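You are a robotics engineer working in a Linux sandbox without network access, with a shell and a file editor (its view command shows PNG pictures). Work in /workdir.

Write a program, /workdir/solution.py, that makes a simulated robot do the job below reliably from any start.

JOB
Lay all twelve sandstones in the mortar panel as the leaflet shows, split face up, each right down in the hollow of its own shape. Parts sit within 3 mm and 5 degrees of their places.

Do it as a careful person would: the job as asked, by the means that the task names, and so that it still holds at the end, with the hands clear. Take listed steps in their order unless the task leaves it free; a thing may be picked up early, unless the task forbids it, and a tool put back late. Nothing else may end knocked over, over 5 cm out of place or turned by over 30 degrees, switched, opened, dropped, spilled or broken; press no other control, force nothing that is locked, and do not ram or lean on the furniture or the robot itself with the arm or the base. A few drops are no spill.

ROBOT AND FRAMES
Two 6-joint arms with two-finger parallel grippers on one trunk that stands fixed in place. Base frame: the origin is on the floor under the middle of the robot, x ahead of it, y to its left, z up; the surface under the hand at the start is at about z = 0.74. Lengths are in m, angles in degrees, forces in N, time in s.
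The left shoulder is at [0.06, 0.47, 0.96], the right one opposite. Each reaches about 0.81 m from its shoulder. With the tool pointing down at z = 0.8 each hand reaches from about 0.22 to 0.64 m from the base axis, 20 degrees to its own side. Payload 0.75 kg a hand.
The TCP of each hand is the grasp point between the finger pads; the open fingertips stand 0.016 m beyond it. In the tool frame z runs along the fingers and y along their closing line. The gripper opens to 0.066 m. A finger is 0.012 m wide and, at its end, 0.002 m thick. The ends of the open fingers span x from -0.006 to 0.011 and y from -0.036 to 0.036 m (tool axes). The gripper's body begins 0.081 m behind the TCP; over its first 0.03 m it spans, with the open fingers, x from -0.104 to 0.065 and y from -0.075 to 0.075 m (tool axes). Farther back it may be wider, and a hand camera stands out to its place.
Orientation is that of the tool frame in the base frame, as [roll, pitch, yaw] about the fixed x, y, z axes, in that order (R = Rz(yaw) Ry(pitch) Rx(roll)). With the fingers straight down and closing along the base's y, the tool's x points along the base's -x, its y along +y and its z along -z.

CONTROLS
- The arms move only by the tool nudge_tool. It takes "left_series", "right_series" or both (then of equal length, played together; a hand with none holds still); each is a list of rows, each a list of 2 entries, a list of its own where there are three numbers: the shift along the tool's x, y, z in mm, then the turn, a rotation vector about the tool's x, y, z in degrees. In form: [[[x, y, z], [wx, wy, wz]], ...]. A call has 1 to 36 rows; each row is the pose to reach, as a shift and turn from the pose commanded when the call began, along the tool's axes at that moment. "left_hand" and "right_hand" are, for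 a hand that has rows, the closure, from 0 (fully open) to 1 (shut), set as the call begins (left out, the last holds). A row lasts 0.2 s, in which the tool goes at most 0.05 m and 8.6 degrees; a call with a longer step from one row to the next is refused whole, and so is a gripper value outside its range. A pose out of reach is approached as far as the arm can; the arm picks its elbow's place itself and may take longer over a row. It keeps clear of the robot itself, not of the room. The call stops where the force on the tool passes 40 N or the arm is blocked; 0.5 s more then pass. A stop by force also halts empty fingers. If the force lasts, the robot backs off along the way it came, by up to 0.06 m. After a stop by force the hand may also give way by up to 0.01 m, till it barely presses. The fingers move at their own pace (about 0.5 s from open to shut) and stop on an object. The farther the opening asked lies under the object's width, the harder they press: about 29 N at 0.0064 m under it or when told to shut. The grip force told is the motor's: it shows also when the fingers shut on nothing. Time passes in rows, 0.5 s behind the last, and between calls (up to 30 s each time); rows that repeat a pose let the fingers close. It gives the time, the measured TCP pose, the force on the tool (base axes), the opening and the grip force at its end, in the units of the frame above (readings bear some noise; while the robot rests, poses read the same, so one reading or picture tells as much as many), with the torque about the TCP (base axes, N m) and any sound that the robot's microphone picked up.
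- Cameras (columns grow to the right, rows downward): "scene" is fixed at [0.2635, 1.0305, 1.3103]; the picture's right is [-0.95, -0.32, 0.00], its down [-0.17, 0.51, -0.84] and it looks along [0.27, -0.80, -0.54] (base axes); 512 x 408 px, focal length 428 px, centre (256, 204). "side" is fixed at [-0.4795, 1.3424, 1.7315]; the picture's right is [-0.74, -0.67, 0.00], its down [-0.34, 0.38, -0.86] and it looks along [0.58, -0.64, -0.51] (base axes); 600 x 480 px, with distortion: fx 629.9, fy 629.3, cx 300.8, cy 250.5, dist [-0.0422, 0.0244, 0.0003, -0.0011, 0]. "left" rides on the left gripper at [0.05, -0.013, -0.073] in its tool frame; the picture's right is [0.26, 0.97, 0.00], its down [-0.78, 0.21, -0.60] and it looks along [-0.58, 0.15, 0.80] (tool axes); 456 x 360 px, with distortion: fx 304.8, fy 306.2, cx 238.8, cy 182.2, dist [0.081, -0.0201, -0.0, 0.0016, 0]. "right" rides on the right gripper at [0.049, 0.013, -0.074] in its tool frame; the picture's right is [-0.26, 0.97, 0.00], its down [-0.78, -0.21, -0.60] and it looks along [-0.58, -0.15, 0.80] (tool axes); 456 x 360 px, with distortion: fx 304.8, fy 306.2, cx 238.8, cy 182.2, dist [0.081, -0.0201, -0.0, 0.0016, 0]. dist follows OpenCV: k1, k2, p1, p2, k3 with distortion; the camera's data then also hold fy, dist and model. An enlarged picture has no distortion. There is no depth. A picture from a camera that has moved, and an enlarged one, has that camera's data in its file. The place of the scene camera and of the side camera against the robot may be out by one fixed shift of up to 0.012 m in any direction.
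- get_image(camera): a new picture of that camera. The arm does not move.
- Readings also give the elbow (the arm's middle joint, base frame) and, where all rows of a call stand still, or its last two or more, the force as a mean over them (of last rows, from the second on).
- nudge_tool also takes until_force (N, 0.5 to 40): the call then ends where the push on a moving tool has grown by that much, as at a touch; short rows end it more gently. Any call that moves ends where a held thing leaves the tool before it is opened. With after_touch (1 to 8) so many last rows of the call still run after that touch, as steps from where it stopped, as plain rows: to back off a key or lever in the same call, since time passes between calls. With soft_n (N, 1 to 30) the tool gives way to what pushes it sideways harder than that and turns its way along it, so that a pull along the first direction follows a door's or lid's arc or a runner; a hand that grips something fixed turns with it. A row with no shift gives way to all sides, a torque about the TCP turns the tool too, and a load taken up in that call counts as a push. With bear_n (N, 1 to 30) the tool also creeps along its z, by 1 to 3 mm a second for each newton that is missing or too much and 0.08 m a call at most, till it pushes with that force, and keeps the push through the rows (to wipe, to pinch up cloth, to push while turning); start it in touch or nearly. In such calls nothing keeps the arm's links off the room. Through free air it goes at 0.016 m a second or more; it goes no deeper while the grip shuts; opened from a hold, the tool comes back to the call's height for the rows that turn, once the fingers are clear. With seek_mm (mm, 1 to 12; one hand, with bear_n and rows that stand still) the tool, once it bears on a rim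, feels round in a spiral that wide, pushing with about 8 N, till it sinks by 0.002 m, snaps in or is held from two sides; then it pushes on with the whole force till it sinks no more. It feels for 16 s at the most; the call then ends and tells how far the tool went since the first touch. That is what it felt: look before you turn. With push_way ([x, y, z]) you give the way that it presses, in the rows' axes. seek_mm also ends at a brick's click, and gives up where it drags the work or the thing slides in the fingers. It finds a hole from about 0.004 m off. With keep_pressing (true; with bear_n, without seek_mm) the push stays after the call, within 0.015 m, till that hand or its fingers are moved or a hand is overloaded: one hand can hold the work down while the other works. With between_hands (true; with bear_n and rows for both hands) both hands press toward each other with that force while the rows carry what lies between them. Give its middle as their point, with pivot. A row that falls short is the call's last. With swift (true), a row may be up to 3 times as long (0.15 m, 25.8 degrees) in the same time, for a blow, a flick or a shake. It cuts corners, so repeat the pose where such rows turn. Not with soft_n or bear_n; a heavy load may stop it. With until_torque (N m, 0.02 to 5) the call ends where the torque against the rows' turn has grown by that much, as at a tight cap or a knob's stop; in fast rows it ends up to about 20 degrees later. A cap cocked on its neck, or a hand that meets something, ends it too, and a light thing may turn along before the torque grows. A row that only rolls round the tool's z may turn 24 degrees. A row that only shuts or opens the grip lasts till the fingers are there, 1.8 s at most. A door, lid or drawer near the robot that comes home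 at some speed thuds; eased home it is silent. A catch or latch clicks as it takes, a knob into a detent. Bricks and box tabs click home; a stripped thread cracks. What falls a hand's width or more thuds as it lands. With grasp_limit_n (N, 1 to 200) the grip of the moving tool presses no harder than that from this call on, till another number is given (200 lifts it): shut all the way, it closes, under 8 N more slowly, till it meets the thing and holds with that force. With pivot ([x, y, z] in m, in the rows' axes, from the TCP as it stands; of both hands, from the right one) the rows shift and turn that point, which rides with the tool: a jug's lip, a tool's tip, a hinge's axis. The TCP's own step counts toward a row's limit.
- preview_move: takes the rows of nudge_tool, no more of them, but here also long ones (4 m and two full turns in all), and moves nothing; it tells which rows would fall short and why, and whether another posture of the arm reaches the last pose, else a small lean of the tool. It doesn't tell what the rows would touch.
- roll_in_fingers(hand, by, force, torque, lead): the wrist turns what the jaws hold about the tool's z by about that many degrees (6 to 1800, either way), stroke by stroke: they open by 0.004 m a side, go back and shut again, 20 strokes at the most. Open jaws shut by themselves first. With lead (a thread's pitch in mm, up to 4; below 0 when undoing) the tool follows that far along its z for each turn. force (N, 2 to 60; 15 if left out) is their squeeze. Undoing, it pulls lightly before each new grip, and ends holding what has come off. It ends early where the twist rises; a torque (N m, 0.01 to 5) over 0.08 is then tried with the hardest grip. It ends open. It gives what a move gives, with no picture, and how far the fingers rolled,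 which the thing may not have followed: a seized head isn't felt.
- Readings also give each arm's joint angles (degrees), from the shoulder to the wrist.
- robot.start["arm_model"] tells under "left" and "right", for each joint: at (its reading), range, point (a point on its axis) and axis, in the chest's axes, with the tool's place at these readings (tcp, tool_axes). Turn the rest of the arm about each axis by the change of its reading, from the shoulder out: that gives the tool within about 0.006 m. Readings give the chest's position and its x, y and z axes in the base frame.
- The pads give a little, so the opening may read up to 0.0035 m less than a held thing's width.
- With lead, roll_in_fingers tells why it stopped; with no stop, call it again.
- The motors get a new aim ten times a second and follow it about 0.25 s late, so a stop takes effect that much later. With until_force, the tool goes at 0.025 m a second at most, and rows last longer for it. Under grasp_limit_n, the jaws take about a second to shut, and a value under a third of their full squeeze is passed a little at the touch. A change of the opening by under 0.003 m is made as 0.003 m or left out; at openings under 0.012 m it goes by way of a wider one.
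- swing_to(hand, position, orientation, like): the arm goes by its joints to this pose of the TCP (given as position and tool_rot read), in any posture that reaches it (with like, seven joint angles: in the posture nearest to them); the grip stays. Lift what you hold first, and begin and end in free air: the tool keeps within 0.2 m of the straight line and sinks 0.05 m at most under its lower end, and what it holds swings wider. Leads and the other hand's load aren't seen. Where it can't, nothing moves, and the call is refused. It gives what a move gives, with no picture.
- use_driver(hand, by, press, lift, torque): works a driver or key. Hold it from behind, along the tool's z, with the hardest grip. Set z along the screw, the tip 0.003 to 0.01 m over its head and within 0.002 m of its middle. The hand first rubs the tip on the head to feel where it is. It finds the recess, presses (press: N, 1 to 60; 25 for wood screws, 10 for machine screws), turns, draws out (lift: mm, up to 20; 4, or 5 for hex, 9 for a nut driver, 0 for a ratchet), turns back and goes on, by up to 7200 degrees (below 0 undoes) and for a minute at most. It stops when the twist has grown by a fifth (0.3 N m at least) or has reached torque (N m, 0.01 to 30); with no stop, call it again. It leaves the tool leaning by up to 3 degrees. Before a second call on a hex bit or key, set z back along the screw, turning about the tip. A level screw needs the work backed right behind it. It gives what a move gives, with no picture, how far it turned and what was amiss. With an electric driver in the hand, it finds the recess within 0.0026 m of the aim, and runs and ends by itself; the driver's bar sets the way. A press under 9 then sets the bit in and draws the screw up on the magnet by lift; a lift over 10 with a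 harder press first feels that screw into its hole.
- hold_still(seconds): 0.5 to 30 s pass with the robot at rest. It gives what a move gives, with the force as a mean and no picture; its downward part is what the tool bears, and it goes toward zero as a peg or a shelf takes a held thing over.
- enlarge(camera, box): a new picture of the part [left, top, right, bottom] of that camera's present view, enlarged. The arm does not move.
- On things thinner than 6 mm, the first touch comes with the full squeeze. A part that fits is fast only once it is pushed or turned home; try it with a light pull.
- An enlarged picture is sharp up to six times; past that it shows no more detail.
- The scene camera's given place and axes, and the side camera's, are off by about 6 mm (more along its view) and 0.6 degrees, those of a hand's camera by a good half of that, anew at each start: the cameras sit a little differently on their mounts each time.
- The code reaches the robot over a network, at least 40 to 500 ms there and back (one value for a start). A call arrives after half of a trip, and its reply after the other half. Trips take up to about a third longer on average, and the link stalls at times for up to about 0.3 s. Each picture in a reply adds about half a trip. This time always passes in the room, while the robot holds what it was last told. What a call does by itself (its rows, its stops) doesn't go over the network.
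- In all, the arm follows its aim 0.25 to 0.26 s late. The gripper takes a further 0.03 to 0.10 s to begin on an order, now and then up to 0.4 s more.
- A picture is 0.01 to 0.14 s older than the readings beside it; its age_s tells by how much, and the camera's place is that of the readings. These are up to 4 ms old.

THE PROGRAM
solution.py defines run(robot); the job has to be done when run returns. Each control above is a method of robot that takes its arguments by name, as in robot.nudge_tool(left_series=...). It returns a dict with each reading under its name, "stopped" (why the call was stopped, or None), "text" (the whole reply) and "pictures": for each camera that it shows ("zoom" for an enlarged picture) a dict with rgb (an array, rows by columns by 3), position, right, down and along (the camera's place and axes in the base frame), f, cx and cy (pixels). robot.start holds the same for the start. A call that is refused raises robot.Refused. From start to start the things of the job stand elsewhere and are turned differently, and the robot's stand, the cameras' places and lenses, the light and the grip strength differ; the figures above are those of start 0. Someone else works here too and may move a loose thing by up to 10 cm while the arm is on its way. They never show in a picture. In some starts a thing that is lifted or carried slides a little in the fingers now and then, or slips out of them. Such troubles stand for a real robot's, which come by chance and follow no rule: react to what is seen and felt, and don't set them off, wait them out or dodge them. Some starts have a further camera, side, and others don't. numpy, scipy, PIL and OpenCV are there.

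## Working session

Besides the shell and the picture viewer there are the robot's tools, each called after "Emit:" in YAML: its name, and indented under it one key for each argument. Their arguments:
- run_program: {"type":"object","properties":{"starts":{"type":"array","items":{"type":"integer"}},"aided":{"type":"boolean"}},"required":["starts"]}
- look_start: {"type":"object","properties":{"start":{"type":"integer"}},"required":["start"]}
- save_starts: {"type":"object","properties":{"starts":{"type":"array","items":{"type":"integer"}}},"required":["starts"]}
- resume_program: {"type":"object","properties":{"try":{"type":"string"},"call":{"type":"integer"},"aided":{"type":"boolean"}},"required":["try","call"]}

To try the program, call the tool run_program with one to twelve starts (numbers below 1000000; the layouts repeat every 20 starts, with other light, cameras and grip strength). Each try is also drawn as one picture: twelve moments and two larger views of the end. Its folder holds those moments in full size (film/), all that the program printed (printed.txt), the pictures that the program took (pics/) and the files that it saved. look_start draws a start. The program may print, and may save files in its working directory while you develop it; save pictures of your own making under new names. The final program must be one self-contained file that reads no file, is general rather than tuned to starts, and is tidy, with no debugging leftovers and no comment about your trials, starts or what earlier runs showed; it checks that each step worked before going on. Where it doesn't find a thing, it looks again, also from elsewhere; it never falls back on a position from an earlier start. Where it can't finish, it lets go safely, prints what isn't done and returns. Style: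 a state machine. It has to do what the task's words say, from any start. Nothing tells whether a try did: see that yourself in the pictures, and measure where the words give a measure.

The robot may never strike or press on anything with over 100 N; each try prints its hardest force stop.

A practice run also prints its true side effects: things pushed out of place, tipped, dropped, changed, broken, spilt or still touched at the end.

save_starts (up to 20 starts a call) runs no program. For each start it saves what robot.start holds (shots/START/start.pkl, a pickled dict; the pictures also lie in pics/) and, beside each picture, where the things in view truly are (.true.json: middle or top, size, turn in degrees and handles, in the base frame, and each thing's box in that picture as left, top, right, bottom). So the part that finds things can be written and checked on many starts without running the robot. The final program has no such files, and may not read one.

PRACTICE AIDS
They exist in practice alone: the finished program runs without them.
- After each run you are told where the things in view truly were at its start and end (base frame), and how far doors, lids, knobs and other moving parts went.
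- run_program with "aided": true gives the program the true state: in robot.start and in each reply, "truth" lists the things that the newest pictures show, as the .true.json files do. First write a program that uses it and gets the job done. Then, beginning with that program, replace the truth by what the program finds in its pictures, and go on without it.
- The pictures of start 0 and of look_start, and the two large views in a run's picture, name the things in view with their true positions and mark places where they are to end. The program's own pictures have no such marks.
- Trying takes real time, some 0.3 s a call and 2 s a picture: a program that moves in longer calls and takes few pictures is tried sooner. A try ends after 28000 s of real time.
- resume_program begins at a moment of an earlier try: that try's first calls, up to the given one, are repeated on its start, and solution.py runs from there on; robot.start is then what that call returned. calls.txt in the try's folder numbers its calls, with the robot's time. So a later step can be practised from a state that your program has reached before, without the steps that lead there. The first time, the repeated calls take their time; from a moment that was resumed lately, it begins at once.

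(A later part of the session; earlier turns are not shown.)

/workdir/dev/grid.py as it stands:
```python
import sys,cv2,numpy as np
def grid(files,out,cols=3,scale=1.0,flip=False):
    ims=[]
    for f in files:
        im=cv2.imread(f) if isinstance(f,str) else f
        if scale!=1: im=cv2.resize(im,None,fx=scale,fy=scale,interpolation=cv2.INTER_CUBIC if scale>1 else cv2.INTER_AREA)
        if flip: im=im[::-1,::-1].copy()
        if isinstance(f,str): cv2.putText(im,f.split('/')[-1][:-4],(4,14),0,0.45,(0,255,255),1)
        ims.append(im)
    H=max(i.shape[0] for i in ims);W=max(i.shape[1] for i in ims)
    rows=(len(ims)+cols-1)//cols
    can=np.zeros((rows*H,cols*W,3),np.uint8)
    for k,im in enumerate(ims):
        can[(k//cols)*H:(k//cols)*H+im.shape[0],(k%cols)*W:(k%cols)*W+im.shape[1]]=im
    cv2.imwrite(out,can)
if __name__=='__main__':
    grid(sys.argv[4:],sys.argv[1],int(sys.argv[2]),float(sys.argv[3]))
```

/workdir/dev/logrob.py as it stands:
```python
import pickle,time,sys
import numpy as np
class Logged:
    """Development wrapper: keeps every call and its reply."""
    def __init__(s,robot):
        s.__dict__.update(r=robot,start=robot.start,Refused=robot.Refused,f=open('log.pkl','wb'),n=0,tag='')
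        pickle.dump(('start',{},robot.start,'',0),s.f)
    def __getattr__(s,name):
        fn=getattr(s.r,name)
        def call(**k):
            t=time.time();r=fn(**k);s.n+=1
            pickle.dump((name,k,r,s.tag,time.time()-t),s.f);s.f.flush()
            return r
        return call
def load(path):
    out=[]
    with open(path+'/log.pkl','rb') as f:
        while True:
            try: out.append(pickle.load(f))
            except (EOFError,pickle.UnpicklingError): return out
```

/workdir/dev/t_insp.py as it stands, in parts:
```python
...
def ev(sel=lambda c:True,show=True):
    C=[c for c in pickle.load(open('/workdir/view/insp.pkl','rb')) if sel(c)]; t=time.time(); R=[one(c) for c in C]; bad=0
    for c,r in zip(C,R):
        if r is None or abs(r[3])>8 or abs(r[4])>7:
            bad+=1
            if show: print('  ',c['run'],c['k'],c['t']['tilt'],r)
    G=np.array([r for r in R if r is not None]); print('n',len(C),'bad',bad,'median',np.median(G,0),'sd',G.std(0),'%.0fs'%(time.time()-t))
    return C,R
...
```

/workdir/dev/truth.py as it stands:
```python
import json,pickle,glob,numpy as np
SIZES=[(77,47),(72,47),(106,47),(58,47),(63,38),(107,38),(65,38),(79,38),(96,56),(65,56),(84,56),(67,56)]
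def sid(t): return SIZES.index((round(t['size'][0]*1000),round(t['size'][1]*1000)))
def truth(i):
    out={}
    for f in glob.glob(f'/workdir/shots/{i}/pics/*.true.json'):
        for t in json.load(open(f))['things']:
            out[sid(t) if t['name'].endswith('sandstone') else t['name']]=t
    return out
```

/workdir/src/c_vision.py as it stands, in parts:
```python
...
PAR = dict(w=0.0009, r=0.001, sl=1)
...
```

```bash
cd /workdir; sed -n 1,300p src/g_job.py
```

```text
# ---------------------------------------------------------------------------------------------
# The job
# ---------------------------------------------------------------------------------------------

PATIENCE = 90         # states that may be spent on one stone
HOVER = 0.032         # height of a stone over its seat while it is aligned
FEEL = np.array([[0, 0], [0, 0], [2, 0], [-2, 0], [0, 2], [0, -2]]) / 1000   # tried in turn at a rim


def survey_points(sweep):
    """Points to look at for each arm, in a zigzag over the work area; each sweep is a little offset."""
    x, y = [(0.0, 0.0), (0.03, 0.1), (-0.04, 0.05), (0.04, -0.05)][sweep % 4]
    points = [np.array([ahead + x, aside + y, RIB_Z]) for k, aside in enumerate(np.arange(-0.3, 0.71, 0.2))
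              for ahead in (0.38, 0.6)[::1 if k % 2 else -1]]
    return {"left": [p for p in points if p[1] > 0.02], "right": [p for p in points if p[1] <= 0.02]}


class Job:
    """The state machine.  Each state is a method that does one step and returns the next state."""

    def __init__(self, robot):
        self.robot, self.table = robot, Table()
        self.arms = [Arm(robot, side) for side in ("left", "right")]
        self.arm = self.arms[0]       # the arm that is out; the other waits at its home
        self.stone = None             # the stone whose turn it is
        self.hold = None              # its pose in the hand, while it is held
        self.lost_at = None           # where it was when it went missing
        self.goal = None              # pose of the hand at which it sits in its hollow
        self.panel_home = None
        self.clues = []               # fits of things that may be stones and weren't seen from near
        self.failed_grips, self.failed_pushes, self.abandoned, self.confirmed = [], [], [], []
        self.count = collections.Counter()

    def run(self):
        state = self.start
        while state is not None:
            note('--', state.__name__, STONES.index(self.stone) if self.stone else '', self.arm.side, 't=%.0f' % self.arm.reply['t']) #dbg
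            snapshot(self, state) #dbg
            if self.tally("states") > PATIENCE and state not in (self.set_down, self.recover):
                state = self.abandon
            try:
                state = state()
            except (Interrupted, self.robot.Refused) as trouble:
                note('!! trouble', repr(trouble)) #dbg
                state = self.recover if self.tally("troubles") < 12 else None
        self.report()

    def tally(self, what):
        """Count one more of something for the present stone."""
        self.count[what, self.stone] += 1
        return self.count[what, self.stone]

    def report(self):
        missing = [stone.name for stone in STONES if stone not in self.table.laid]
        print("Not laid: " + ", ".join(missing) if missing else "All twelve stones are laid.")

    # -- moving and looking ---------------------------------------------------------------------

    def extent(self):
        """Points of the hand and of what it holds, in the hand's frame."""
        held = [] if self.hold is None else [apply(self.hold, self.stone.corners)]
        return np.concatenate([HAND_BODY, *both_fingers(FINGER, self.arm.opening), *held])

    def travel(self, T):
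        """Rise to a safe height, cross over and come down to a pose of the hand."""
        arm, extent = self.arm, self.extent()
        floor, pace = (TRAVEL_Z, FAST) if self.hold is None else (CARRY_Z, CARRY)
        rise, fall = (max(floor - apply(U, extent)[:, 2].min(), 0.0) for U in (arm.hand, T))
        if rise > 0.005:
            arm.go(raised(arm.hand, rise), CARRY)
        for bow in (0.0, 0.04, 0.08, 0.14):
            way = arm.way_to(raised(T, fall), np.linspace(0.0, 1.0, 21), bow)[2:-2]
            swept = np.concatenate([apply(arm.hand_at(q), extent) for q in way])
            if self.table.room_to_surroundings(swept) > 0.0 and swept[:, 2].min() > floor - 0.008:
                break
        if bow: note('   bow', bow, '%.3f %.3f' % (self.table.room_to_surroundings(swept), swept[:, 2].min())) #dbg
        arm.go(raised(T, fall), pace, bow)
        if fall > 0.002:
            arm.go(T, CARRY)

    def use(self, arm):
        """Make this the arm that is out."""
        if arm is not self.arm:
            self.travel(self.arm.home)
            self.arm = arm
        return arm

    def nearest_arm(self, point):
        return min(self.arms, key=lambda arm: norm(SHOULDER[arm.side] - point))

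    def views_of(self, points, distance):
        """A view of each point by the arm that is out, each from another side than the last."""
        views, T = [], None
        for point in points:
            T = viewpoint(self.arm, self.table, point, distance, unlike=T)
            if T is not None:
                self.travel(T)
                views.append(self.arm.look())
        return views

    def panel_in(self, view):
        """The panel's pose as a near view shows it; None if the panel isn't where it was."""
        hidden_by = self.table.stones() + ([] if self.hold is None else [(self.stone, view.hand @ self.hold)])
        hold = weights((0.3, 0.3, 0.7), (0.003, 0.003, 0.001))
        fit = Fit(PANEL, [view], self.table.panel, hold, (0.006, 0.004, 0.002), hidden_by)
        note('   panel %.2f %.2f %d' % (fit.support, fit.weakest, fit.seen), mm(inv(self.table.panel) @ fit.pose)); shot('panel', fit) #dbg
        if fit.seen < 20:
            return self.table.panel
        return fit.pose if fit.weakest > 0.35 else None

    def register(self, views):
        """Update the panel's pose from near views and make them agree with it; whether it was there."""
        poses = [self.panel_in(view) for view in views]
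        if not poses or any(T is None for T in poses):
            return False
        mean = np.mean([pose_twist(inv(self.table.panel) @ T) for T in poses], axis=0)
        self.table.panel = levelled(self.table.panel @ twist_pose(mean), RIB_Z)
        for view, T in zip(views, poses):
            view.camera = self.table.panel @ inv(T) @ view.camera
        return True

    def take_stock(self, views, stones, centre, radius, heights, thorough=False):
        """Note where the views show any of these stones within a circle."""
        table = self.table

        def wanted_at(point):
            return norm(point[:2] - centre[:2]) < radius and table.could_lie_at(point)

        known = [(stone, T) for stone, T in table.loose.items() if stone in stones]
        fixed = [(body, T) for body, T in table.bodies() if body not in table.loose]
        found, places = recognise(views, stones, known, wanted_at, heights, fixed, thorough)
        self.clues = [clue for clue in self.clues if not wanted_at(clue.pose[:3, 3])]
        if thorough:
            table.loose = {stone: T for stone, T in table.loose.items() if not wanted_at(T[:3, 3])}
        else:
            self.clues += [fit for fit in places if fit.merit > 0.35]
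        for stone, fit in found.items():
            table.note(stone, fit.pose)
            note('   found', STONES.index(stone), '%.2f' % fit.merit, fit.pose[:3, 3] * 1000, 'yaw %.0f tilt %.0f' % (yaw_of(fit.pose), tilt_of(fit.pose))); thorough and shot('found', fit) #dbg

    def examine(self, point):
        """Look at a place from near, and note what stone lies there."""
        views = self.views_of([point + 0.015 * Z] * 2, 0.19)
        if over_panel(self.table.panel, point, 0.02):
            self.register(views)
        stones = [stone for stone in STONES if stone not in self.table.laid]
        self.take_stock(views, stones, point, 0.04, [max(point[2], TABLE_Z) + 0.025], thorough=True)

    def holding(self):
        return self.hold is not None and self.arm.opening > 0.02

    def measure_hold(self, view, guesses=()):
        """Find the held stone's pose in the hand; whether the view showed it."""
        def best(guesses):
            hold = weights((3.0, 6.0, 3.0), (0.006, 0.002, 0.003))
            fits = [Fit(self.stone, [view], view.hand @ guess, hold, (0.008, 0.005, 0.003, 0.002), held=True)
                    for guess in guesses]
            return max(fits, key=lambda fit: fit.score + fit.weakest)

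        fit = best([self.hold, *guesses])
        if fit.weakest < 0.6:
            fit = best([self.hold, *guesses] + [turn(Y, angle) @ self.hold @ shift(x, 0.0, z) for angle in range(-60, 61, 15)
                                                for x in (-0.012, 0.0, 0.012) for z in (0.0, -0.006)])
        note('   hold %.2f %.2f %d col %.1f' % (fit.support, fit.weakest, fit.seen, face_error(self.stone, [view], fit.pose)), mm(inv(view.hand @ self.hold) @ fit.pose), 'open %.1f' % (1000 * (self.arm.opening - self.stone.width))); shot('hold', fit) #dbg
        if fit.support > 0.5:
            change = inv(view.hand @ self.hold) @ fit.pose
            self.hold = self.hold @ twist_pose(pose_twist(change) * (1.0 if self.stone.moved_by(change) > 0.003 else 0.5))
        return fit.support > 0.5

    def let_go(self, opening):
        """Open the fingers so far, note the stone where it then lies and draw the hand out."""
        arm = self.arm
        self.table.note(self.stone, arm.hand @ self.hold)
        self.hold, arm.load = None, 0.0
        arm.grip(opening)
        self.back_out()

    def back_out(self):
        arm = self.arm
        arm.go(shift(*0.025 * way_out(arm.hand)) @ arm.hand, SLOW)
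        arm.grip(FULL_OPENING)

    # -- states: getting to know the table --------------------------------------------------------

    def start(self):
        for arm in self.arms:
            arm.swing(arm.home)
        return self.find_panel

    def find_panel(self):
        """Find the panel roughly: with the fixed cameras, else with a hand's camera from above."""
        def views():
            for camera in ("scene", "side"):
                if camera in self.robot.start["pictures"]:
                    yield View(self.robot.get_image(camera=camera)["pictures"][camera])
            for y in (0.15, 0.35, -0.05):
                yield from self.views_of([np.array([0.48, y, RIB_Z])], 0.36)

        self.travel(self.arm.home)
        laid = [(stone, stone.seat) for stone in self.table.laid]
        for view in views():
            fit = search_panel(view, laid)
            note('   panel search', fit and (fit.support, fit.seen, fit.pose[:3, 3])) #dbg
            if fit is not None and fit.support > 0.42 and fit.seen > 100:
                self.table.panel = levelled(fit.pose, RIB_Z)
                return self.calibrate if self.panel_home is None else self.locate_panel
        return self.find_panel if self.tally("panel searches") < 3 else self.finish

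    def calibrate(self):
        """View the panel in many postures to learn each arm's joint offsets and camera mount."""
        table, sightings = self.table, []
        for arm in reversed(self.arms):
            self.use(arm)
            for T in calibration_poses(arm, table.panel, 9):
                self.travel(T)
                view = arm.look()
                fit = search_panel(view, near=table.panel)
                if fit is not None and fit.support > 0.45:
                    sightings.append((view, fit))
        table.panel, sightings = calibrate(self.arms, sightings, table.panel)
        for arm in self.arms:
            own = [(view, fit) for view, fit in sightings if view.arm is arm]
            if len(own) < 5 or not arm.find_fingers([view for view, _ in own]):
                return self.find_panel if self.tally("calibrations") < 3 else self.finish
            arm.find_grey(own)
            note('   ', arm.side, len(own), arm.tips[:3, 3] * 1000, arm.offsets, mm(arm.mount_error)) #dbg
        self.panel_home = table.panel
        note('   panel at', table.panel[:3, 3] * 1000, yaw_of(table.panel)) #dbg
        return self.survey

    def locate_panel(self):
        """Find the panel exactly after it has been moved."""
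        table = self.table
        if self.hold is None:
            self.use(self.nearest_arm(table.panel[:3, 3]))
        laid = [(stone, stone.seat) for stone in table.laid]
        for view in self.views_of([table.panel[:3, 3]] * 2, 0.3):
            fit = search_panel(view, laid, near=table.panel)
            note('   panel search', fit and (fit.support, fit.weakest, fit.seen, mm(inv(table.panel) @ fit.pose))) #dbg
            if fit is not None and fit.weakest > 0.45 and fit.seen > 60:
                table.panel = levelled(fit.pose, RIB_Z)
                return self.choose if self.hold is None else self.carry
        return self.find_panel

    def survey(self):
        """Look over the whole work area for the stones and for bare table."""
        points, views = survey_points(self.count["surveys"]), []
        self.count["surveys"] += 1
        for arm in sorted(self.arms, key=lambda arm: arm is not self.arm):
            self.use(arm)
            views += self.views_of(points[arm.side], 0.33)
        self.table.map_bare(views)
        shot_map(self.table) #dbg
        stones = [stone for stone in STONES if stone not in self.table.laid]
        self.take_stock(views, stones, WORK_CORNER + WORK_SIZE / 2, 0.75, [BOARD_Z + 0.023])
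        return self.choose

    def choose(self):
        """Take the next stone in the leaflet's order."""
        todo = [stone for stone in STONES if stone not in self.table.laid + self.abandoned]
        if not todo:
            return self.check_all
        if self.stone is not todo[0]:
            self.stone, self.lost_at, self.failed_grips, self.failed_pushes = todo[0], None, [], []
        if self.count["pulls"] < 3 and any(lay_cost(self.arms, self.table, stone) > PULL_COST for stone in todo):
            return self.pull_panel
        return self.inspect if self.stone in self.table.loose else self.search

    def pull_panel(self):
        """Draw the panel a little nearer, with the shut fingers in a corner of a hollow."""
        table = self.table
        self.count["pulls"] += 1
        hard = [stone for stone in STONES if stone not in table.laid and lay_cost(self.arms, table, stone) > 1.0]
        move = plan_pull(self.arms, table, hard, self.panel_home)
        hook = None if move is None or norm(move) < 0.008 else plan_hook(self.arms, table, unit(move))
        note('   pull', move, hook and hook[1][:3, 3]) #dbg
        if hook is None:
            return self.choose
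        arm, hand, way = self.use(hook[0]), hook[1], unit(move)
        self.travel(raised(hand, 0.03))
        if self.panel_in(arm.look()) is None:
            return self.locate_panel
        arm.grip(0.0)
        arm.settle(raised(hand, 0.018), 0.002)
        arm.go(hand, SLOW)
        distance, gone = norm(move) + 0.006, 0.0
        for aim in np.arange(0.012, distance + 0.045, 0.006):
            if gone > distance - 0.003 or aim - gone > 0.045:
                break
            arm.go(shift(*aim * way - 0.35 * (aim - gone) * Z) @ hand, SLOW)
            gone = (arm.hand[:3, 3] - hand[:3, 3]) @ way
            note('   pulled %.0f %.1f' % (aim * 1000, gone * 1000), (arm.hand[:3, 3] - hand[:3, 3]) * 1000, arm.reply[arm.side + '_contact_force']) #dbg
        arm.go(shift(*(gone - 0.005) * way) @ hand, SLOW)
        self.back_out()
        table.panel = shift(*max(gone - 0.006, 0.0) * way) @ table.panel
        return self.locate_panel

    # -- states: finding and taking a stone -------------------------------------------------------

    def inspect(self):
```

```bash
cd /workdir; sed -n 301,570p src/g_job.py; cat dev/dbg.py
```

```text
        """Look from near at where the stone was last seen."""
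        table, stone = self.table, self.stone
        point, plan = table.loose[stone][:3, 3], plan_pick(self.arms, table, stone, DETOUR_COST)
        self.use(plan[0] if plan else self.nearest_arm(point))
        self.examine(point)
        if stone not in table.loose:
            self.lost_at = point
            return self.search
        return self.check if table.is_seated(stone, table.loose[stone]) else self.pick

    def search(self):
        """Look for a missing stone: round its last place, at likely things, then everywhere."""
        table, stone = self.table, self.stone
        clues = best_first(clue for clue in self.clues
                           if norm(np.subtract(TINTS[clue.body.colour], TINTS[stone.colour])[:2]) < 0.1)
        clues.sort(key=lambda clue: (clue.body.colour != stone.colour, clue.merit > 0.68))
        if self.lost_at is not None:
            point, self.lost_at = self.lost_at, None
            self.use(self.nearest_arm(point))
            stones = [other for other in STONES if other not in table.laid and
                      (other not in table.loose or norm(table.loose[other][:3, 3] - point) < 0.18)]
            self.take_stock(self.views_of([point] * 3, 0.3), stones, point, 0.18, [BOARD_Z + 0.02, RIB_Z + 0.03])
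        elif clues and self.tally("clues") % 6:
            self.clues.remove(clues[0])
            self.use(self.nearest_arm(clues[0].pose[:3, 3]))
            self.examine(clues[0].pose[:3, 3])
            if stone in table.loose:
                return self.pick
        else:
            return self.survey if self.tally("surveys") < 4 else self.abandon
        return self.inspect if stone in table.loose else self.search

    def pick(self):
        """Take the stone, after a last look at it from between the open fingers."""
        table, stone = self.table, self.stone
        detour_cost = DETOUR_COST * (1 + self.count["set down", stone])
        plan = plan_pick(self.arms, table, stone, detour_cost, self.failed_grips)
        if (plan is None or plan[1].cost > PUSH_COST) and self.count["pushes", stone] < (2 if plan else 6) \
                and not over_panel(table.panel, table.loose[stone][:3, 3]):
            return self.push
        if plan is None:
            return self.inspect if self.tally("out of reach") < 3 else self.abandon
        arm, grip, opening = self.use(plan[0]), *plan[1:]
        note('   grip', arm.side, desc(grip), 'cost %.1f' % grip.cost, 'lay' if grip in grips(stone, True) else 'fetch', opening, arm.joints_for(table.loose[stone] @ grip.hand)) #dbg
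        place = table.loose[stone]
        back = shift(*(grip.depth + 0.012) * way_out(place @ grip.hand))
        self.travel(back @ place @ grip.hand)
        view = arm.look()
        fit = Fit(stone, [view], place, weights((1.0, 1.0, 3.0), (0.005, 0.005, 0.002)), (0.009, 0.005, 0.003, 0.002),
                  table.bodies(without=stone))
        note('   pre %.2f %.2f %d col %.1f' % (fit.support, fit.weakest, fit.seen, face_error(stone, [view], fit.pose)), mm(inv(place) @ fit.pose)); shot('pre', fit) #dbg
        if fit.weakest < 0.45 or face_error(stone, [view], fit.pose) > 3.5:
            self.failed_grips.append(grip)
            return self.inspect
        table.note(stone, fit.pose)
        place = table.loose[stone]
        hand = place @ grip.hand
        if opening < FULL_OPENING:
            arm.grip(opening)
        arm.settle(back @ hand, 0.0015)
        arm.go(hand, SLOW, learn=True)
        arm.settle(hand, 0.0018, tries=2)
        note('   down', mm(inv(place) @ arm.hand @ inv(grip.hand)), arm.reply[arm.side + '_contact_force']) #dbg
        if arm.hand[2, 3] - hand[2, 3] < 0.004:
            self.hold = inv(arm.hand) @ place
            arm.grip(0.0)
            note('   shut %.1f' % (1000 * (arm.opening - stone.width)), mm(inv(place) @ arm.hand @ inv(grip.hand))) #dbg
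        if self.hold is None or not -0.005 < arm.opening - stone.width < 0.014:
            self.hold = None
            self.failed_grips.append(grip)
            arm.grip(opening)
            self.back_out()
            return self.inspect
        del table.loose[stone]
        arm.load = stone.mass
        self.failed_grips.append(grip)
        arm.go(shift(*0.03 * way_out(hand)) @ hand, SLOW)
        along, _, height = (inv(self.hold) @ inv(grip.hand))[:3, 3]
        askew, self.hold = self.hold, inv(shift(along, 0.0, height) @ grip.square)
        if not self.holding():
            return self.recover
        return self.carry if self.measure_hold(arm.look(), [askew]) else self.set_down

    def push(self):
        """Turn a stone that lies awkwardly, by pushing on its side with the shut fingers."""
        table, stone = self.table, self.stone
        before = table.loose[stone]
        arm = self.nearest_arm(before[:3, 3])
        self.tally("pushes")
        plan = plan_push(arm, table, stone, self.failed_pushes)
        if plan is None:
            return self.pick
        course, end = plan
        note('   push', course[0][:3, 3] * 1000, course[-1][:3, 3] * 1000, arm.joints_for(course[0]), 'to', end[:3, 3] * 1000, yaw_of(end)) #dbg
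        self.use(arm)
        self.travel(raised(course[0], 0.035))
        arm.grip(0.0)
        arm.settle(raised(course[0], 0.02), 0.002)
        arm.go(course[0], SLOW)
        note('   pushing', (arm.hand - course[0])[:3, 3] * 1000, arm.reply[arm.side + '_contact_force']) #dbg
        if arm.hand[2, 3] < course[0][2, 3] + 0.006:
            arm.follow([arm.joints_for(T) for T in course[1:]])
            note('   pushed', (arm.hand - course[-1])[:3, 3] * 1000, arm.reply[arm.side + '_contact_force']) #dbg
            arm.go(shift(*(course[-2] - course[-1])[:3, 3]) @ arm.hand, SLOW)
            table.note(stone, end)
        arm.go(raised(arm.hand, 0.03), SLOW)
        arm.grip(FULL_OPENING)
        self.failed_pushes.append(course[0])
        self.failed_grips = []
        return self.inspect

    # -- states: laying it ------------------------------------------------------------------------

    def carry(self):
        """Bring the stone over its hollow, if it can be laid as it is held."""
        cost, seat = plan_lay(self.arm, self.table, self.stone, self.hold, slack=True)
        note('   lay cost %.1f' % cost, mm(inv(self.hold) @ FINGERS_DOWN)) #dbg
        if cost > lay_cost(self.arms, self.table, self.stone) + DETOUR_COST * (1 + self.count["set down", self.stone]) or cost == np.inf:
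            return self.set_down
        self.travel(raised(self.table.panel @ seat @ inv(self.hold), HOVER))
        return self.align

    def align(self):
        """Measure the held stone and the hollow in one picture, and aim accordingly."""
        arm, table, stone = self.arm, self.table, self.stone
        if not self.holding():
            return self.recover
        view = arm.look()
        if not self.measure_hold(view):
            return self.set_down
        panel = self.panel_in(view)
        if panel is None:
            return self.locate_panel
        cost, seat = plan_lay(arm, table, stone, self.hold, slack=True)
        if cost == np.inf:
            return self.set_down
        feel = FEEL[self.count["blocked", stone] % len(FEEL)]
        self.goal = levelled(panel) @ shift(*feel) @ seat @ inv(self.hold)
        if not arm.is_at(raised(self.goal, HOVER), 0.007):
            arm.go(raised(self.goal, HOVER), SLOW)
            return self.align
        return self.insert

    def insert(self):
        """Lower the stone gently into its hollow, and let go if it went right down."""
        arm, stone = self.arm, self.stone
        arm.settle(raised(self.goal, 0.018))
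        note('   over', mm(inv(self.goal @ self.hold) @ arm.hand @ self.hold)) #dbg
        arm.go(raised(self.goal, -0.003), CREEP)
        note('   in', mm(inv(self.goal @ self.hold) @ arm.hand @ self.hold), arm.reply[arm.side + '_contact_force']) #dbg
        if not self.holding():
            return self.recover
        if arm.hand[2, 3] - self.goal[2, 3] > 0.0045:
            arm.go(raised(self.goal, HOVER), SLOW)
            return self.align if self.tally("blocked") % len(FEEL) else self.set_down
        self.let_go(stone.width + RELEASE_GAP)
        return self.check

    def set_down(self):
        """Put the stone on the bare table, turned so that it can be taken for laying."""
        arm, table, stone = self.arm, self.table, self.stone
        if not self.holding():
            return self.recover
        self.tally("set down")
        for _ in range(3):
            place = plan_set_down(arm, self.arms, table, stone, self.hold)
            note('   set down at', place is not None and (place[:3, 3], yaw_of(place), tilt_of(place))) #dbg
            if place is None:
                place = self.below()
                break
            self.travel(raised(place @ inv(self.hold), 0.025))
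            if not self.holding():
                return self.recover
            before = self.hold
            self.measure_hold(arm.look())
            if stone.moved_by(inv(before) @ self.hold) < 0.006:
                break
        arm.go(raised(place @ inv(self.hold), -0.003), SLOW)
        note('   put', mm(inv(place) @ arm.hand @ self.hold)) #dbg
        self.let_go(min(stone.width + 0.02, FULL_OPENING))
        table.note(stone, levelled(table.loose[stone], TABLE_Z))
        self.failed_grips = []
        return self.pick

    def below(self):
        """The held stone's pose once it has come straight down on whatever is under it."""
        place = self.arm.hand @ self.hold
        while self.table.room(apply(place, self.stone.corners)) > 0.001:
            place = raised(place, -0.002)
        return place

    def check(self):
        """See from two sides that the stone is right down in its hollow."""
        table, stone = self.table, self.stone
        views = self.views_of([apply(table.panel @ stone.seat, 0.02 * Z)] * 2, 0.18)
        if not self.register(views):
            return self.locate_panel
        if not self.seen_seated(stone, views):
            return self.inspect if self.tally("doubts") < 6 else self.abandon
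        del table.loose[stone]
        table.laid.append(stone)
        return self.choose

    def seen_seated(self, stone, views):
        seat = self.table.panel @ stone.seat
        fit = Fit(stone, views, seat, weights(4.0, 0.004), (0.006, 0.004, 0.002), self.table.bodies(without=stone))
        note('   seat', STONES.index(stone), '%.2f %.2f %d col %.1f' % (fit.support, fit.weakest, fit.seen, face_error(stone, views, fit.pose)), mm(inv(seat) @ fit.pose), 'top %.1f' % (1000 * (apply(inv(seat) @ fit.pose, stone.top)[:, 2].max() - stone.height))); shot('seat', fit) #dbg
        return fit.weakest > 0.4 and face_error(stone, views, fit.pose) < 3.5 and self.table.is_seated(stone, fit.pose)

    # -- states: ending, and troubles ---------------------------------------------------------------

    def check_all(self):
        """Look over the finished panel; a stone that seems amiss is checked again from near."""
        table, self.stone = self.table, None
        self.use(self.nearest_arm(table.panel[:3, 3]))
        views = self.views_of(apply(table.panel, [[x, 0.0, 0.01] for x in (-0.09, -0.09, 0.09, 0.09)]), 0.25)
        if not self.register(views):
            return self.locate_panel
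        for stone in [stone for stone in table.laid if stone not in self.confirmed]:
            self.confirmed.append(stone)
            if not self.seen_seated(stone, showing(views, apply(table.panel @ stone.seat, stone.height * Z))):
                table.laid.remove(stone)
                table.note(stone, table.panel @ stone.seat)
        return self.finish if len(table.laid + self.abandoned) == len(STONES) else self.choose

    def recover(self):
        """After a stop or a lost stone: get the hand into free air and take up the work again."""
        arm, table = self.arm, self.table
        if arm.aim is None:
            return self.start
        if self.hold is not None:
            arm.grip(0.0)
            if not self.holding():
                point = (arm.hand @ self.hold)[:3, 3]
                note('!! lost the stone at', point) #dbg
                table.loose.pop(self.stone, None)
                self.hold, self.lost_at, arm.load = None, np.r_[point[:2], BOARD_Z], 0.0
        arm.lift_clear(TRAVEL_Z + 0.03)
        if self.hold is not None:
            table.loose.pop(self.stone, None)
            return self.carry if self.measure_hold(arm.look()) else self.set_down
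        arm.grip(FULL_OPENING)
        if self.panel_home is None:
            return self.find_panel
        return self.survey if table.bare is None else self.choose

    def abandon(self):
        """Leave a stone that can't be laid, and go on with the others."""
        if self.stone is None:
            return self.finish()
        if self.holding():
            self.set_down()
        self.abandoned.append(self.stone)
        self.stone = None
        return self.choose

    def finish(self):
        self.travel(self.arm.home)
        return None


def run(robot):
    robot = start_logging(robot) #dbg
    Job(robot).run()
# development logging, appended to the program for practice runs
import os, pickle
np.set_printoptions(suppress=True, linewidth=200, precision=1)
_LOG = None; _N = [0, 0]
def note(*a):
    if _LOG: print(*a, file=_LOG, flush=True)
def mm(T): t = pose_twist(T); return np.r_[np.degrees(t[:3]), t[3:] * 1000]
def desc(g):
    e = Rotation.from_matrix((g.hand @ inv(g.square))[:3, :3]).as_euler('xyz', degrees=True); pit = np.degrees(np.arcsin(g.square[2, 0]))
    return 'p%d a%d h%d' % (round(-pit), round(g.square[0, 3] * 1000), round(g.square[2, 3] * 1000)) + (' s%d r%d' % (round(e[2]), round(e[0])) if abs(e).max() > 1 else '')
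def shot(tag, fit):
    if not _LOG: return
    o = 0
    for s in getattr(fit, 'searches', []):
        im = np.uint8(255 * (s.view.rgb[..., ::-1] / 255.) ** .7).copy()
        for u, w in zip(s.view.project(apply(fit.pose_in(s.view), s.points)), getattr(fit, 'supports', np.zeros(9999))[o:o + s.count]):
            if abs(u).max() < 1e4: cv2.circle(im, (int(u[0] * 16), int(u[1] * 16)), 14, (0, int(255 * min(1, w * 1.3)), int(255 * (1 - w))), -1, cv2.LINE_AA, 4)
        o += s.count; cv2.imwrite('dbg/%03d_%s_v%d.jpg' % (_N[1], tag, s.view.n), im); _N[1] += 1
def shot_map(table):
    if _LOG: cv2.imwrite('dbg/%03d_bare.jpg' % _N[1], np.uint8(np.clip(table.bare * 2500 + 60 * (table.bare > 0), 0, 255))); _N[1] += 1
class _Counted:
    def __init__(s, r): s.__dict__.update(r=r, start=r.start, Refused=r.Refused, n=0)
    def __getattr__(s, name):
        def call(**k):
            s.n += 1; r = getattr(s.r, name)(**k)
            if r.get('stopped'): note('!! stopped', r['stopped'][:200])
            snd = [(a, b) for a, b in r.items() if 'sound' in a or 'heard' in a]
            if snd: note('!! sound', snd)
            return r
        return call
def start_logging(robot):
    global _LOG
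    _LOG = open('notes.txt', 'w'); os.makedirs('dbg', exist_ok=True); rb = _Counted(robot); F = open('views.pkl', 'wb'); look = Arm.look
    def logged(self):
        v = look(self); v.n = _N[0]; _N[0] += 1; d = dict(v.__dict__); d['side'] = d.pop('arm').side; del d['log']
        d['rgb'] = cv2.imencode('.png', d['rgb'])[1]; d['clear'] = cv2.imencode('.png', d['clear'])[1]; d['call'] = rb.n
        pickle.dump(d, F); F.flush(); note('     v%d call %d' % (v.n, rb.n)); return v
    Arm.look = logged
    return rb
import io, base64, zlib
class _P(pickle.Pickler):
    def persistent_id(s, o):
        if isinstance(o, Stone): return ('s', STONES.index(o))
        if o is PANEL: return ('p', 0)
        if isinstance(o, type) and globals().get(o.__name__) is o: return ('c', o.__name__)
        if isinstance(o, _Counted): return ('r', 0)
        if isinstance(o, EdgeSearch) or (isinstance(o, dict) and 'pictures' in o and 'text' in o): return ('n', 0)
def snapshot(job, state):
    if not _LOG: return
    b = io.BytesIO(); _P(b).dump({k: v for k, v in job.__dict__.items() if not callable(v) or k == 'robot'})
    with open('snaps.pkl', 'ab') as F: pickle.dump((job.robot.n, state.__name__, job.arm.reply['t'], zlib.compress(b.getvalue())), F)
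def restore(robot, blob):
    class U(pickle.Unpickler):
        def persistent_load(s, p): return globals()[p[1]] if p[0] == 'c' else {'s': STONES[p[1]], 'p': PANEL, 'r': robot, 'n': None}[p[0]]
    job = Job.__new__(Job); job.__dict__.update(U(io.BytesIO(zlib.decompress(blob))).load()); return job
```

```bash
cd /workdir/dev; cat t_insp.py; echo ------; cat lib.py; echo ------; cat t_push.py; echo -----; cat t_plan.py; echo ----; cat smoke.py; echo ---; cat fake.py | head -80
```

```text
import sys,glob,os,time; sys.path.insert(0,'/workdir/dev')
import lib; from lib import *
def build(pats):
    C=[]
    for d in sorted(sum((glob.glob(f'/workdir/runs/{p}_*') for p in pats),[])):
        run=os.path.basename(d)
        if not os.path.exists(d+'/views.pkl'): continue
        S=states(run); tr=truth(int(run[9:])%20); V=load_views(run); seen=set()
        for s in S:
            if s['name']=='pick': seen.add(s['k'])
            if s['name'] in('inspect','search') and len(s['views'])==2 and s['k'] not in seen and s['k'] in tr:
                t=tr[s['k']]; v=asview(V[s['views'][0]]); u=v.project(np.array([t['centre']]))[0]
                if norm(u-[v.centre[0],v.centre[1]-.1*v.f])<.2*v.f: C.append(dict(run=run,k=s['k'],t=t,views=[V[n] for n in s['views']])); seen.add(s['k'])
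    pickle.dump(C,open('/workdir/view/insp.pkl','wb')); print(len(C),sum(c['t']['tilt']>4 for c in C))
def one(c):
    vs=[asview(d) for d in c['views']]; t=c['t']; p=np.array(t['centre']); st=STONES[c['k']]
    found,_=recognise(vs,STONES[c['k']:],[],lambda q:norm(q[:2]-p[:2])<.04,[p[2]+.012],[],True)
    f=found.get(st)
    if f is None: return None
    return np.r_[(apply(f.pose,.0125*Z)-p)*1000,wrap(yaw_of(f.pose)-t['yaw']),tilt_of(f.pose)-t['tilt'],f.merit]
def ev(sel=lambda c:True,show=True):
    C=[c for c in pickle.load(open('/workdir/view/insp.pkl','rb')) if sel(c)]; t=time.time(); R=[one(c) for c in C]; bad=0
    for c,r in zip(C,R):
        if r is None or abs(r[3])>8 or abs(r[4])>7:
            bad+=1
            if show: print('  ',c['run'],c['k'],c['t']['tilt'],r)
    G=np.array([r for r in R if r is not None]); print('n',len(C),'bad',bad,'median',np.median(G,0),'sd',G.std(0),'%.0fs'%(time.time()-t))
    return C,R
if __name__=='__main__':
    if len(sys.argv)>1: build(sys.argv[1:])
    ev()
------
import glob
for _f in sorted(glob.glob("/workdir/src/*.py"))+["/workdir/dev/dbg.py"]: exec(compile(open(_f).read(),_f,"exec"))
import sys; sys.path.insert(0,'/workdir/dev')
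from logrob import load
from truth import truth,sid
from grid import grid
np.set_printoptions(suppress=True,linewidth=200,precision=2)
def told_tool(r,side): return pose(Rotation.from_euler('xyz',r[side+'_tool_rot'],degrees=True).as_matrix(),r[side+'_position'])
def drawfit(im,view,body,T,col=(0,255,0)):
    for u in view.project(apply(T,body.edges.points)):
        if abs(u).max()<1e4: cv2.circle(im,(int(u[0]*16),int(u[1]*16)),10,col,-1,cv2.LINE_AA,4)
    return im
def drawsupport(im,fit,k=0):
    o=0
    for i,s in enumerate(fit.searches):
        if i==k:
            for u,w in zip(s.view.project(apply(fit.pose_in(s.view),s.points)),fit.supports[o:o+s.count]):
                cv2.circle(im,(int(u[0]*16),int(u[1]*16)),16,(0,int(255*min(1,w*1.3)),int(255*(1-w))),-1,cv2.LINE_AA,4)
        o+=s.count
    return im
import pickle
def keeps(d): return pickle.load(open(f'/workdir/runs/{d}/keep.pkl','rb'))
def mkview(d):
    v=View.__new__(View);v.rgb=d['rgb'];v.log=np.log(v.rgb.astype(np.float32)+12);v.f=d['f'];v.centre=d['centre'];v.camera=d['camera'];v.told=d['told'];v.clear=np.ones(v.rgb.shape[:2],np.uint8);v.d=d;return v
def bright(rgb,g=.7): return np.uint8(255*(rgb[...,::-1]/255.)**g).copy()
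def mm(T): t=pose_twist(T);return np.r_[np.degrees(t[:3]),t[3:]*1000]
def label(im,t): cv2.putText(im,str(t),(4,14),0,0.5,(0,255,255),1);return im
import re
class _A: pass
def load_views(run):
    out={}
    with open(f'/workdir/runs/{run}/views.pkl','rb') as F:
        while True:
            try: d=pickle.load(F)
            except Exception: break
            out[d['n']]=d
    return out
def asview(d):
    v=View.__new__(View); v.__dict__.update(d); v.rgb=cv2.imdecode(d['rgb'],1); v.clear=cv2.imdecode(d['clear'],0)
    v.log=np.log(v.rgb.astype(np.float32)+12.); return v
def nums(s): return np.array([float(x) for x in re.findall(r'-?\d+\.?\d*(?:e-?\d+)?',s)])
def from_mm(v): return twist_pose(np.r_[np.radians(v[:3]),np.array(v[3:])/1000])
def states(run):
    out=[]
    for l in open(f'/workdir/runs/{run}/notes.txt'):
        if l.startswith('--'):
            p=l.split(); out.append(dict(name=p[1],k=int(p[2]) if p[2].isdigit() else None,views=[],lines=[],t=int(p[-1][2:])))
        elif l.startswith('     v'): out[-1]['views'].append(int(l.split()[0][1:]))
        else: out[-1]['lines'].append(l.strip())
    return out
------
from t_plan import *
import lib
def why(i,k,T=None):
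    tb,tr=layout(i); tb.bare=np.ones((250,120)); st=STONES[k]
    if T is not None: tb.loose[st]=T
    for j in range(k): del tb.loose[STONES[j]]
    P=tb.loose[st]; arm=min(A,key=lambda a:norm(SHOULDER[a.side]-P[:3,3]))
    print(i,k,P[:3,3],'now',taking_cost(arm,tb,st,P))
    for spot,side,places in slides(st,P):
        o=[]
        for c in (4,7,10,13):
            cost,course=push_course(arm,tb,st,spot,side,places[:c]); o.append('%.1f/%.1f'%(cost,taking_cost(arm,tb,st,places[c-1])))
        w=apply(P,spot); print('  r %.0f'%(1000*bearing(arm,w)[1]),'n %.0f'%wrap(np.degrees(np.arctan2(*(P[:2,:3]@side)[::-1]))-bearing(arm,w)[0]),'turn %.0f'%wrap(yaw_of(places[-1])-yaw_of(P)),o)
if __name__=='__main__':
    why(14,0); why(5,0); why(6,0,flat(.716,-.097,.74,-178))
def seq(i,k,T=None):
    tb,tr=layout(i); tb.bare=np.zeros((250,120)); st=STONES[k]
    if T is not None: tb.loose[st]=T
    for j in range(k): del tb.loose[STONES[j]]
    for att in range(3):
        t=time.time(); pp=plan_pick(A,tb,st,DETOUR_COST); P=tb.loose[st]; arm=min(A,key=lambda a:norm(SHOULDER[a.side]-P[:3,3]))
        print(i,k,P[:3,3]*1000,round(yaw_of(P)),pp and (desc(pp[1]),round(float(pp[1].cost),1)),'%.1fs'%(time.time()-t),end=' ')
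        if pp and pp[1].cost<=PUSH_COST: print(); break
        t=time.time(); p=plan_push(arm,tb,st,[])
        print(p and (p[0][0][:3,3]*1000,p[0][-1][:3,3]*1000,round(tilt_of(p[0][0]@FINGERS_DOWN))),'%.1fs'%(time.time()-t))
        if not p: break
        tb.loose[st]=p[1]
-----
from fake import *
import time
TR=pickle.load(open('/workdir/view/tr.pkl','rb'))
A=arms()
for a in A: a.offsets[:]=0
def layout(i):
    tr=truth(i);tb=Table();tp=tr['mortar panel'];tb.panel=flat(*tp['centre'][:2],RIB_Z,tp['yaw'])
    for k,st in enumerate(STONES):
        t=tr[k];T=flat(*t['centre'][:2],t['centre'][2]-.0125,t['yaw'])
        if t['tilt']>0 and i in TR and k in TR[i]: T=pose(TR[i][k][:3,:3],t['centre'])@shift(z=-.0125)
        elif t['tilt']==0: T[2,3]=t['foot_top_z'][0]
        tb.loose[st]=T
    return tb,tr
def desc(g):
    e=Rotation.from_matrix((g.hand@inv(g.square))[:3,:3]).as_euler('xyz',degrees=True);pit=np.degrees(np.arcsin(g.square[2,0]))
    return 'p%d a%d'%(round(-pit),round(g.square[0,3]*1000))+(' s%d r%d'%(round(e[2]),round(e[0])) if abs(e).max()>1 else '')
if __name__=='__main__':
  for i in map(int,sys.argv[1:]):
    tb,tr=layout(i);t=time.time();o=[];L=[]
    for k,st in enumerate(STONES):
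        L.append(lay_cost(A,tb,st));p=plan_pick(A,tb,st,DETOUR_COST)
        if p is None: o.append('%d:NONE(t%d)'%(k,tr[k]['tilt']))
        else:
            a,g,op=p;d=g in grips(st,True)
            if g.cost>3 or op<.066: o.append('%d:%s%s[%s%s]'%(k,a.side[0],'D' if d else 'f',desc(g),'' if op==.066 else ' o%d'%(op*1000)))
            else: o.append('%d:%s%s'%(k,a.side[0],'D' if d else 'f'))
        del tb.loose[st];tb.laid.append(st)
    print(i,'%.0fs'%(time.time()-t),'lay',np.round(L,1).tolist(),'\n     ',' '.join(o),flush=True)
----
import runpy,pickle,os
os.makedirs('/tmp/smoke',exist_ok=True); os.chdir('/tmp/smoke')
if os.path.exists('snaps.pkl'): os.remove('snaps.pkl')
G=runpy.run_path('/workdir/solution.py')
class Stop(Exception): pass
class R:
    start=pickle.load(open('/workdir/shots/0/start.pkl','rb')); Refused=KeyError
    def __getattr__(s,n): raise Stop(n)
try: G['run'](R())
except Stop as e: print('reached',e)
if os.path.exists('snaps.pkl'):
    n,st,t,b=pickle.load(open('snaps.pkl','rb')); j=G['restore'](None,b); print(st,len(b),j.arm in j.arms)
---
from lib import *
class FakeRobot:
    def __init__(s,i): s.start=pickle.load(open(f'/workdir/shots/{i}/start.pkl','rb'))
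def arms(i=0):
    A=[Arm(FakeRobot(i),s) for s in('left','right')]
    for a in A: a.q=a.joints_for(a.home)
    return A
def survey(d):
    D=pickle.load(open(f'/workdir/runs/{d}/views.pkl','rb'));V=[]
    for x in D['views']:
        v=View.__new__(View);v.__dict__.update(x);v.log=np.log(v.rgb.astype(np.float32)+12);V.append(v)
    return D['P'],V,truth(D['layout'])
```

```bash
cd /workdir/dev; cat t_fit.py; echo ------; cat mkcases.py; echo -----; cat sum.py; echo ----; cat brief.sh; echo; cat resume.py; echo ----; cat ed.py; ls ../runs
```

```text
import sys; sys.path.insert(0,'/workdir/dev')
import lib; from lib import *
holds,seats=pickle.load(open('/workdir/view/cases.pkl','rb'))
def prep():
    cache={}
    for c in seats:
        key=(c['run'],c['t'])
        if key not in cache:
            vs=[asview(d) for d in c['views']]; st=[(STONES[j],c['panel']@STONES[j].seat) for j in c['laid']+[c['k']]]
            for v in vs:
                f=Fit(PANEL,[v],c['panel'],weights((.3,.3,.7),(.003,.003,.001)),(.006,.004,.002),st)
                v.camera=c['panel']@inv(f.pose)@v.camera
            cache[key]=vs
        c['v']=cache[key]
        if c.get('all'): c['v']=showing(c['v'],apply(c['panel']@STONES[c['k']].seat,.025*Z))
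    for h in holds: h['v']=[(n,asview(d)) for n,d in h['views']]
def seatfit(c,pre=np.eye(4)):
    s=STONES[c['k']]; seat=c['panel']@s.seat
    hid=[(STONES[j],c['panel']@STONES[j].seat) for j in c['laid']]+[(PANEL,c['panel'])]
    f=Fit(s,c['v'],seat@pre,weights(4.,.004),(.006,.004,.002),hid); return f,mm(inv(seat)@f.pose)
def ev_seat(show=0):
    R=[]
    for c in seats:
        f,e=seatfit(c); s=STONES[c['k']]; top=apply(from_mm(e),s.top)-s.top; R.append(np.r_[e,top[:,2].max()*1000,f.support,f.weakest])
        if show and (R[-1][6]>show): print(c['run'],c['k'],c['t'],c.get('all'),R[-1])
    R=np.array(R); return 'seat mean %s sd %s maxtop q90 %.1f n>4 %d weakest q02 %.2f'%(R.mean(0),R.std(0)[:6],np.quantile(R[:,6],.9),(R[:,6]>4).sum(),np.quantile(R[:,8],.02))
def ev_hold(show=0):
    R=[];R0=[]
    for h in holds:
        if h['inpanel']: continue
        s=STONES[h['k']]; H=h['prior']
        for i,(n,v) in enumerate(h['v']):
            f=Fit(s,[v],v.hand@H,weights((3.,6.,3.),(.006,.002,.003)),(.008,.005,.003,.002),held=True); e=mm(inv(v.hand@H)@f.pose)
            if i==0: R0.append(np.r_[e,f.support]); H=inv(v.hand)@f.pose
            else:
                R.append(np.r_[e,norm(apply(from_mm(e),s.corners)-s.corners,axis=1).max()*1000,f.support,f.weakest])
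                if show and R[-1][6]>show: print(h['run'],h['k'],h['t'],n,v.n,R[-1])
    R=np.array(R);R0=np.array(R0); return 'hold0 med %s q90 %s\nhold q90 %s n>3 %d/%d support q05 %s'%(np.median(R0,0),np.quantile(abs(R0),.9,axis=0)[:6],np.quantile(abs(R),.9,axis=0)[:7],(R[:,6]>3).sum(),len(R),np.quantile(R[:,7:],.05,axis=0))
if __name__=='__main__':
    prep()
    for ch in eval(sys.argv[1]):
        PAR.update(ch); print(ch); print(ev_seat()); print(ev_hold())
------
import sys; sys.path.insert(0,'/workdir/dev')
from lib import *
holds,seats=[],[]
import glob,os
for run in [os.path.basename(d) for p in sys.argv[1:] for d in sorted(glob.glob(f'/workdir/runs/{p}_*'))]:
    V=load_views(run); S=states(run); laid=[]
    ep=None; pulled=any(s['name']=='pull_panel' for s in S)
    for i,s in enumerate(S):
        for l in s['lines']:
            if l.startswith('panel at'): n=nums(l); panel=flat(n[0]/1000,n[1]/1000,RIB_Z,n[3])
        if s['name']=='pick':
            ep=None
            if any(l.startswith('hold') for l in s['lines']) and S[i+1]['name']=='carry':
                h=[l for l in s['lines'] if l.startswith('hold')][0]; d=nums(h[h.index('['):h.index(']')])
                l=S[i+1]['lines'][0]; H=inv(from_mm(nums(l[l.index('['):]))@inv(FINGERS_DOWN))
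                ep=dict(run=run,k=s['k'],prior=H@inv(from_mm(d)),views=[('pick',V[s['views'][-1]])],t=s['t'],grip=[l for l in s['lines'] if l.startswith('grip')][0],inpanel=PANEL.distance(panel,V[s['views'][-1]]['hand'][None,:3,3]*[1,1,0]+[0,0,.75])[0]<0); holds.append(ep)
        elif s['name'] in('align','set_down') and ep: ep['views']+=[(s['name'],V[n]) for n in s['views']]
        elif s['name']=='insert': 
            if ep and S[i+1]['name']!='check': ep=None
        elif s['name']=='check' and len(s['views'])==2 and not pulled:
            seats.append(dict(run=run,k=s['k'],views=[V[n] for n in s['views']],panel=panel,laid=[j for j in laid if j!=s['k']],t=s['t']))
            if S[i+1]['name']=='choose' and s['k'] not in laid: laid.append(s['k'])
        elif s['name']=='check_all' and not pulled and len(laid)==12:
            for k in range(12): seats.append(dict(run=run,k=k,views=[V[n] for n in s['views']],panel=panel,laid=[j for j in range(12) if j!=k],t=s['t'],all=1))
pickle.dump((holds,seats),open('/workdir/view/cases.pkl','wb')); print(len(holds),len(seats))
-----
import sys,glob,re
# sum.py NNN: one short report per run
ab=dict(inspect='i',pick='P',carry='',align='a',insert='N',check='c',choose='',set_down='S',search='?',locate_panel='L',pull_panel='PULL',recover='REC',abandon='ABANDON',survey='V',check_all='ALL',finish='.',start='',find_panel='F',calibrate='C')
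for d in sorted(glob.glob('/workdir/runs/%s_*'%sys.argv[1]),key=lambda d:int(re.findall(r'\d+',d)[-1])):
    o='';last=None;t=0
    for l in open(d+'/notes.txt'):
        if l.startswith('--'):
            p=l.split(); k=p[2] if p[2].isdigit() else None; a=ab.get(p[1],'<'+p[1]+'>'); t=p[-1]
            if a and k!=last: o+=' %s:'%(k or ''); last=k
            o+=a
        elif l.startswith('!! stopped'): o+='!'
        elif l.startswith('!! sound'): o+='♪'
    try: pr=open(d+'/printed.txt').read().strip()[-200:]
    except Exception: pr='(running)'
    print(d.split('/')[-1],t,o.replace('iPSPaNc','S').replace('iPaNc','ok'),'|',pr.replace('All twelve stones are laid.','DONE'))
----
#!/bin/bash
# one line per state
grep -v '^     v' /workdir/runs/$1/notes.txt | grep -v "   panel 0\|   down\|   shut\|   over\|   put\|set down at" | cut -c1-120 | sed 's/  */ /g' | awk '/^--/{printf "\n%s |",$0; next}{printf "%s;",$0}' | cut -c1-${2:-260}

import sys,pickle,base64,subprocess
# resume.py RUN T [state] [extra.py]: build solution.py that goes on from the snapshot at robot time T
run,t=sys.argv[1],float(sys.argv[2]); S=[]
with open(f'/workdir/runs/{run}/snaps.pkl','rb') as F:
    while True:
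        try: S.append(pickle.load(F))
        except EOFError: break
name=sys.argv[3] if len(sys.argv)>3 and sys.argv[3]!='-' else None
n,st,tt,blob=min((s for s in S if name in(None,s[1])),key=lambda s:abs(s[2]-t))
extra=open(sys.argv[4]).read() if len(sys.argv)>4 else 'def tweak(job): pass\n'
open('/tmp/probe.py','w').write(extra+f"""
def run(robot):
    rb = start_logging(robot); rb.n = {n}; job = restore(rb, base64.b64decode({base64.b64encode(blob)!r}))
    for a in job.arms: a.reply = dict(t={tt})
    job.start = job.{st}; tweak(job); job.run()
""")
subprocess.run(['/workdir/dev/mk.sh','/tmp/probe.py']); print('call',n,st,tt)
----
def sub(f,a,b,n=1):
    f='/workdir/src/'+f; s=open(f).read(); assert s.count(a)>=1,(f,a); assert n==0 or s.count(a)==1,('ambiguous',f,a); open(f,'w').write(s.replace(a,b))
def cut(f,a,b,new=''):
    """replace from the start of a up to the start of b"""
    f='/workdir/src/'+f; s=open(f).read(); i=s.index(a); j=s.index(b,i+1) if b else len(s); open(f,'w').write(s[:i]+new+s[j:])
002_start2
003_start2
004_start0
004_start11
004_start2
004_start7
005_start0
005_start10
006_start0
007_start7
008_start0
008_start1
008_start2
008_start3
008_start4
008_start5
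008_start6
008_start7
008_start8
008_start9
009_start18
010_start0
010_start2
011_start1
011_start10
011_start13
011_start14
011_start3
011_start4
011_start5
011_start6
011_start7
011_start8
012_start14
012_start18
012_start6
013_start18
013_start6
014_start14
014_start18
014_start5
```

```bash
cd /workdir/dev; export OMP_NUM_THREADS=1 OPENBLAS_NUM_THREADS=1; for sl in 1 0.01; do python -c "
import cv2; cv2.setNumThreads(1)
from t_insp import *
import lib
lib.PAR.update(r=0.0012, sl=$sl)
C,R=ev()
pickle.dump(R,open('/tmp/insp_$sl.pkl','wb'))
m=np.array([r[5] for r in R if r is not None]); print('merit q',np.quantile(m,[.02,.05,.1,.25,.5,.75]))
" > /tmp/insp_$sl.txt 2>&1 & done; wait; tail -n 20 /tmp/insp_1.txt /tmp/insp_0.01.txt
```

```text
==> /tmp/insp_1.txt <==
   011_start10 7 32 [  -7.37    7.85   10.08 -179.06  -27.46    0.64]
   011_start14 0 26 [  5.56  10.68 -12.22 179.3  -10.44   0.56]
   014_start14 0 26 [  0.58   7.17  -4.43   1.45 -24.81   0.67]
n 152 bad 3 median [1.15 1.15 0.2  0.02 0.18 0.87] sd [ 5.96  3.14  1.96 20.56  3.59  0.06] 136s
merit q [0.74 0.78 0.8  0.84 0.87 0.9 ]

==> /tmp/insp_0.01.txt <==
   011_start1 0 0 [13.73 -1.97 -1.18  2.8   7.47  0.71]
   011_start10 7 32 [  -7.41    7.83    9.26 -179.11  -27.11    0.63]
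   011_start13 3 0 [11.82  2.38  1.44 -0.86 10.58  0.58]
   011_start14 0 26 [  5.35  10.45 -11.36   1.19 -12.64   0.62]
   014_start14 0 26 [  1.84   8.01  -8.8    1.55 -24.52   0.65]
n 152 bad 5 median [0.96 1.   0.07 0.02 0.24 0.83] sd [ 5.92  3.19  1.87 14.5   3.87  0.07] 167s
merit q [0.63 0.7  0.73 0.78 0.83 0.88]
```

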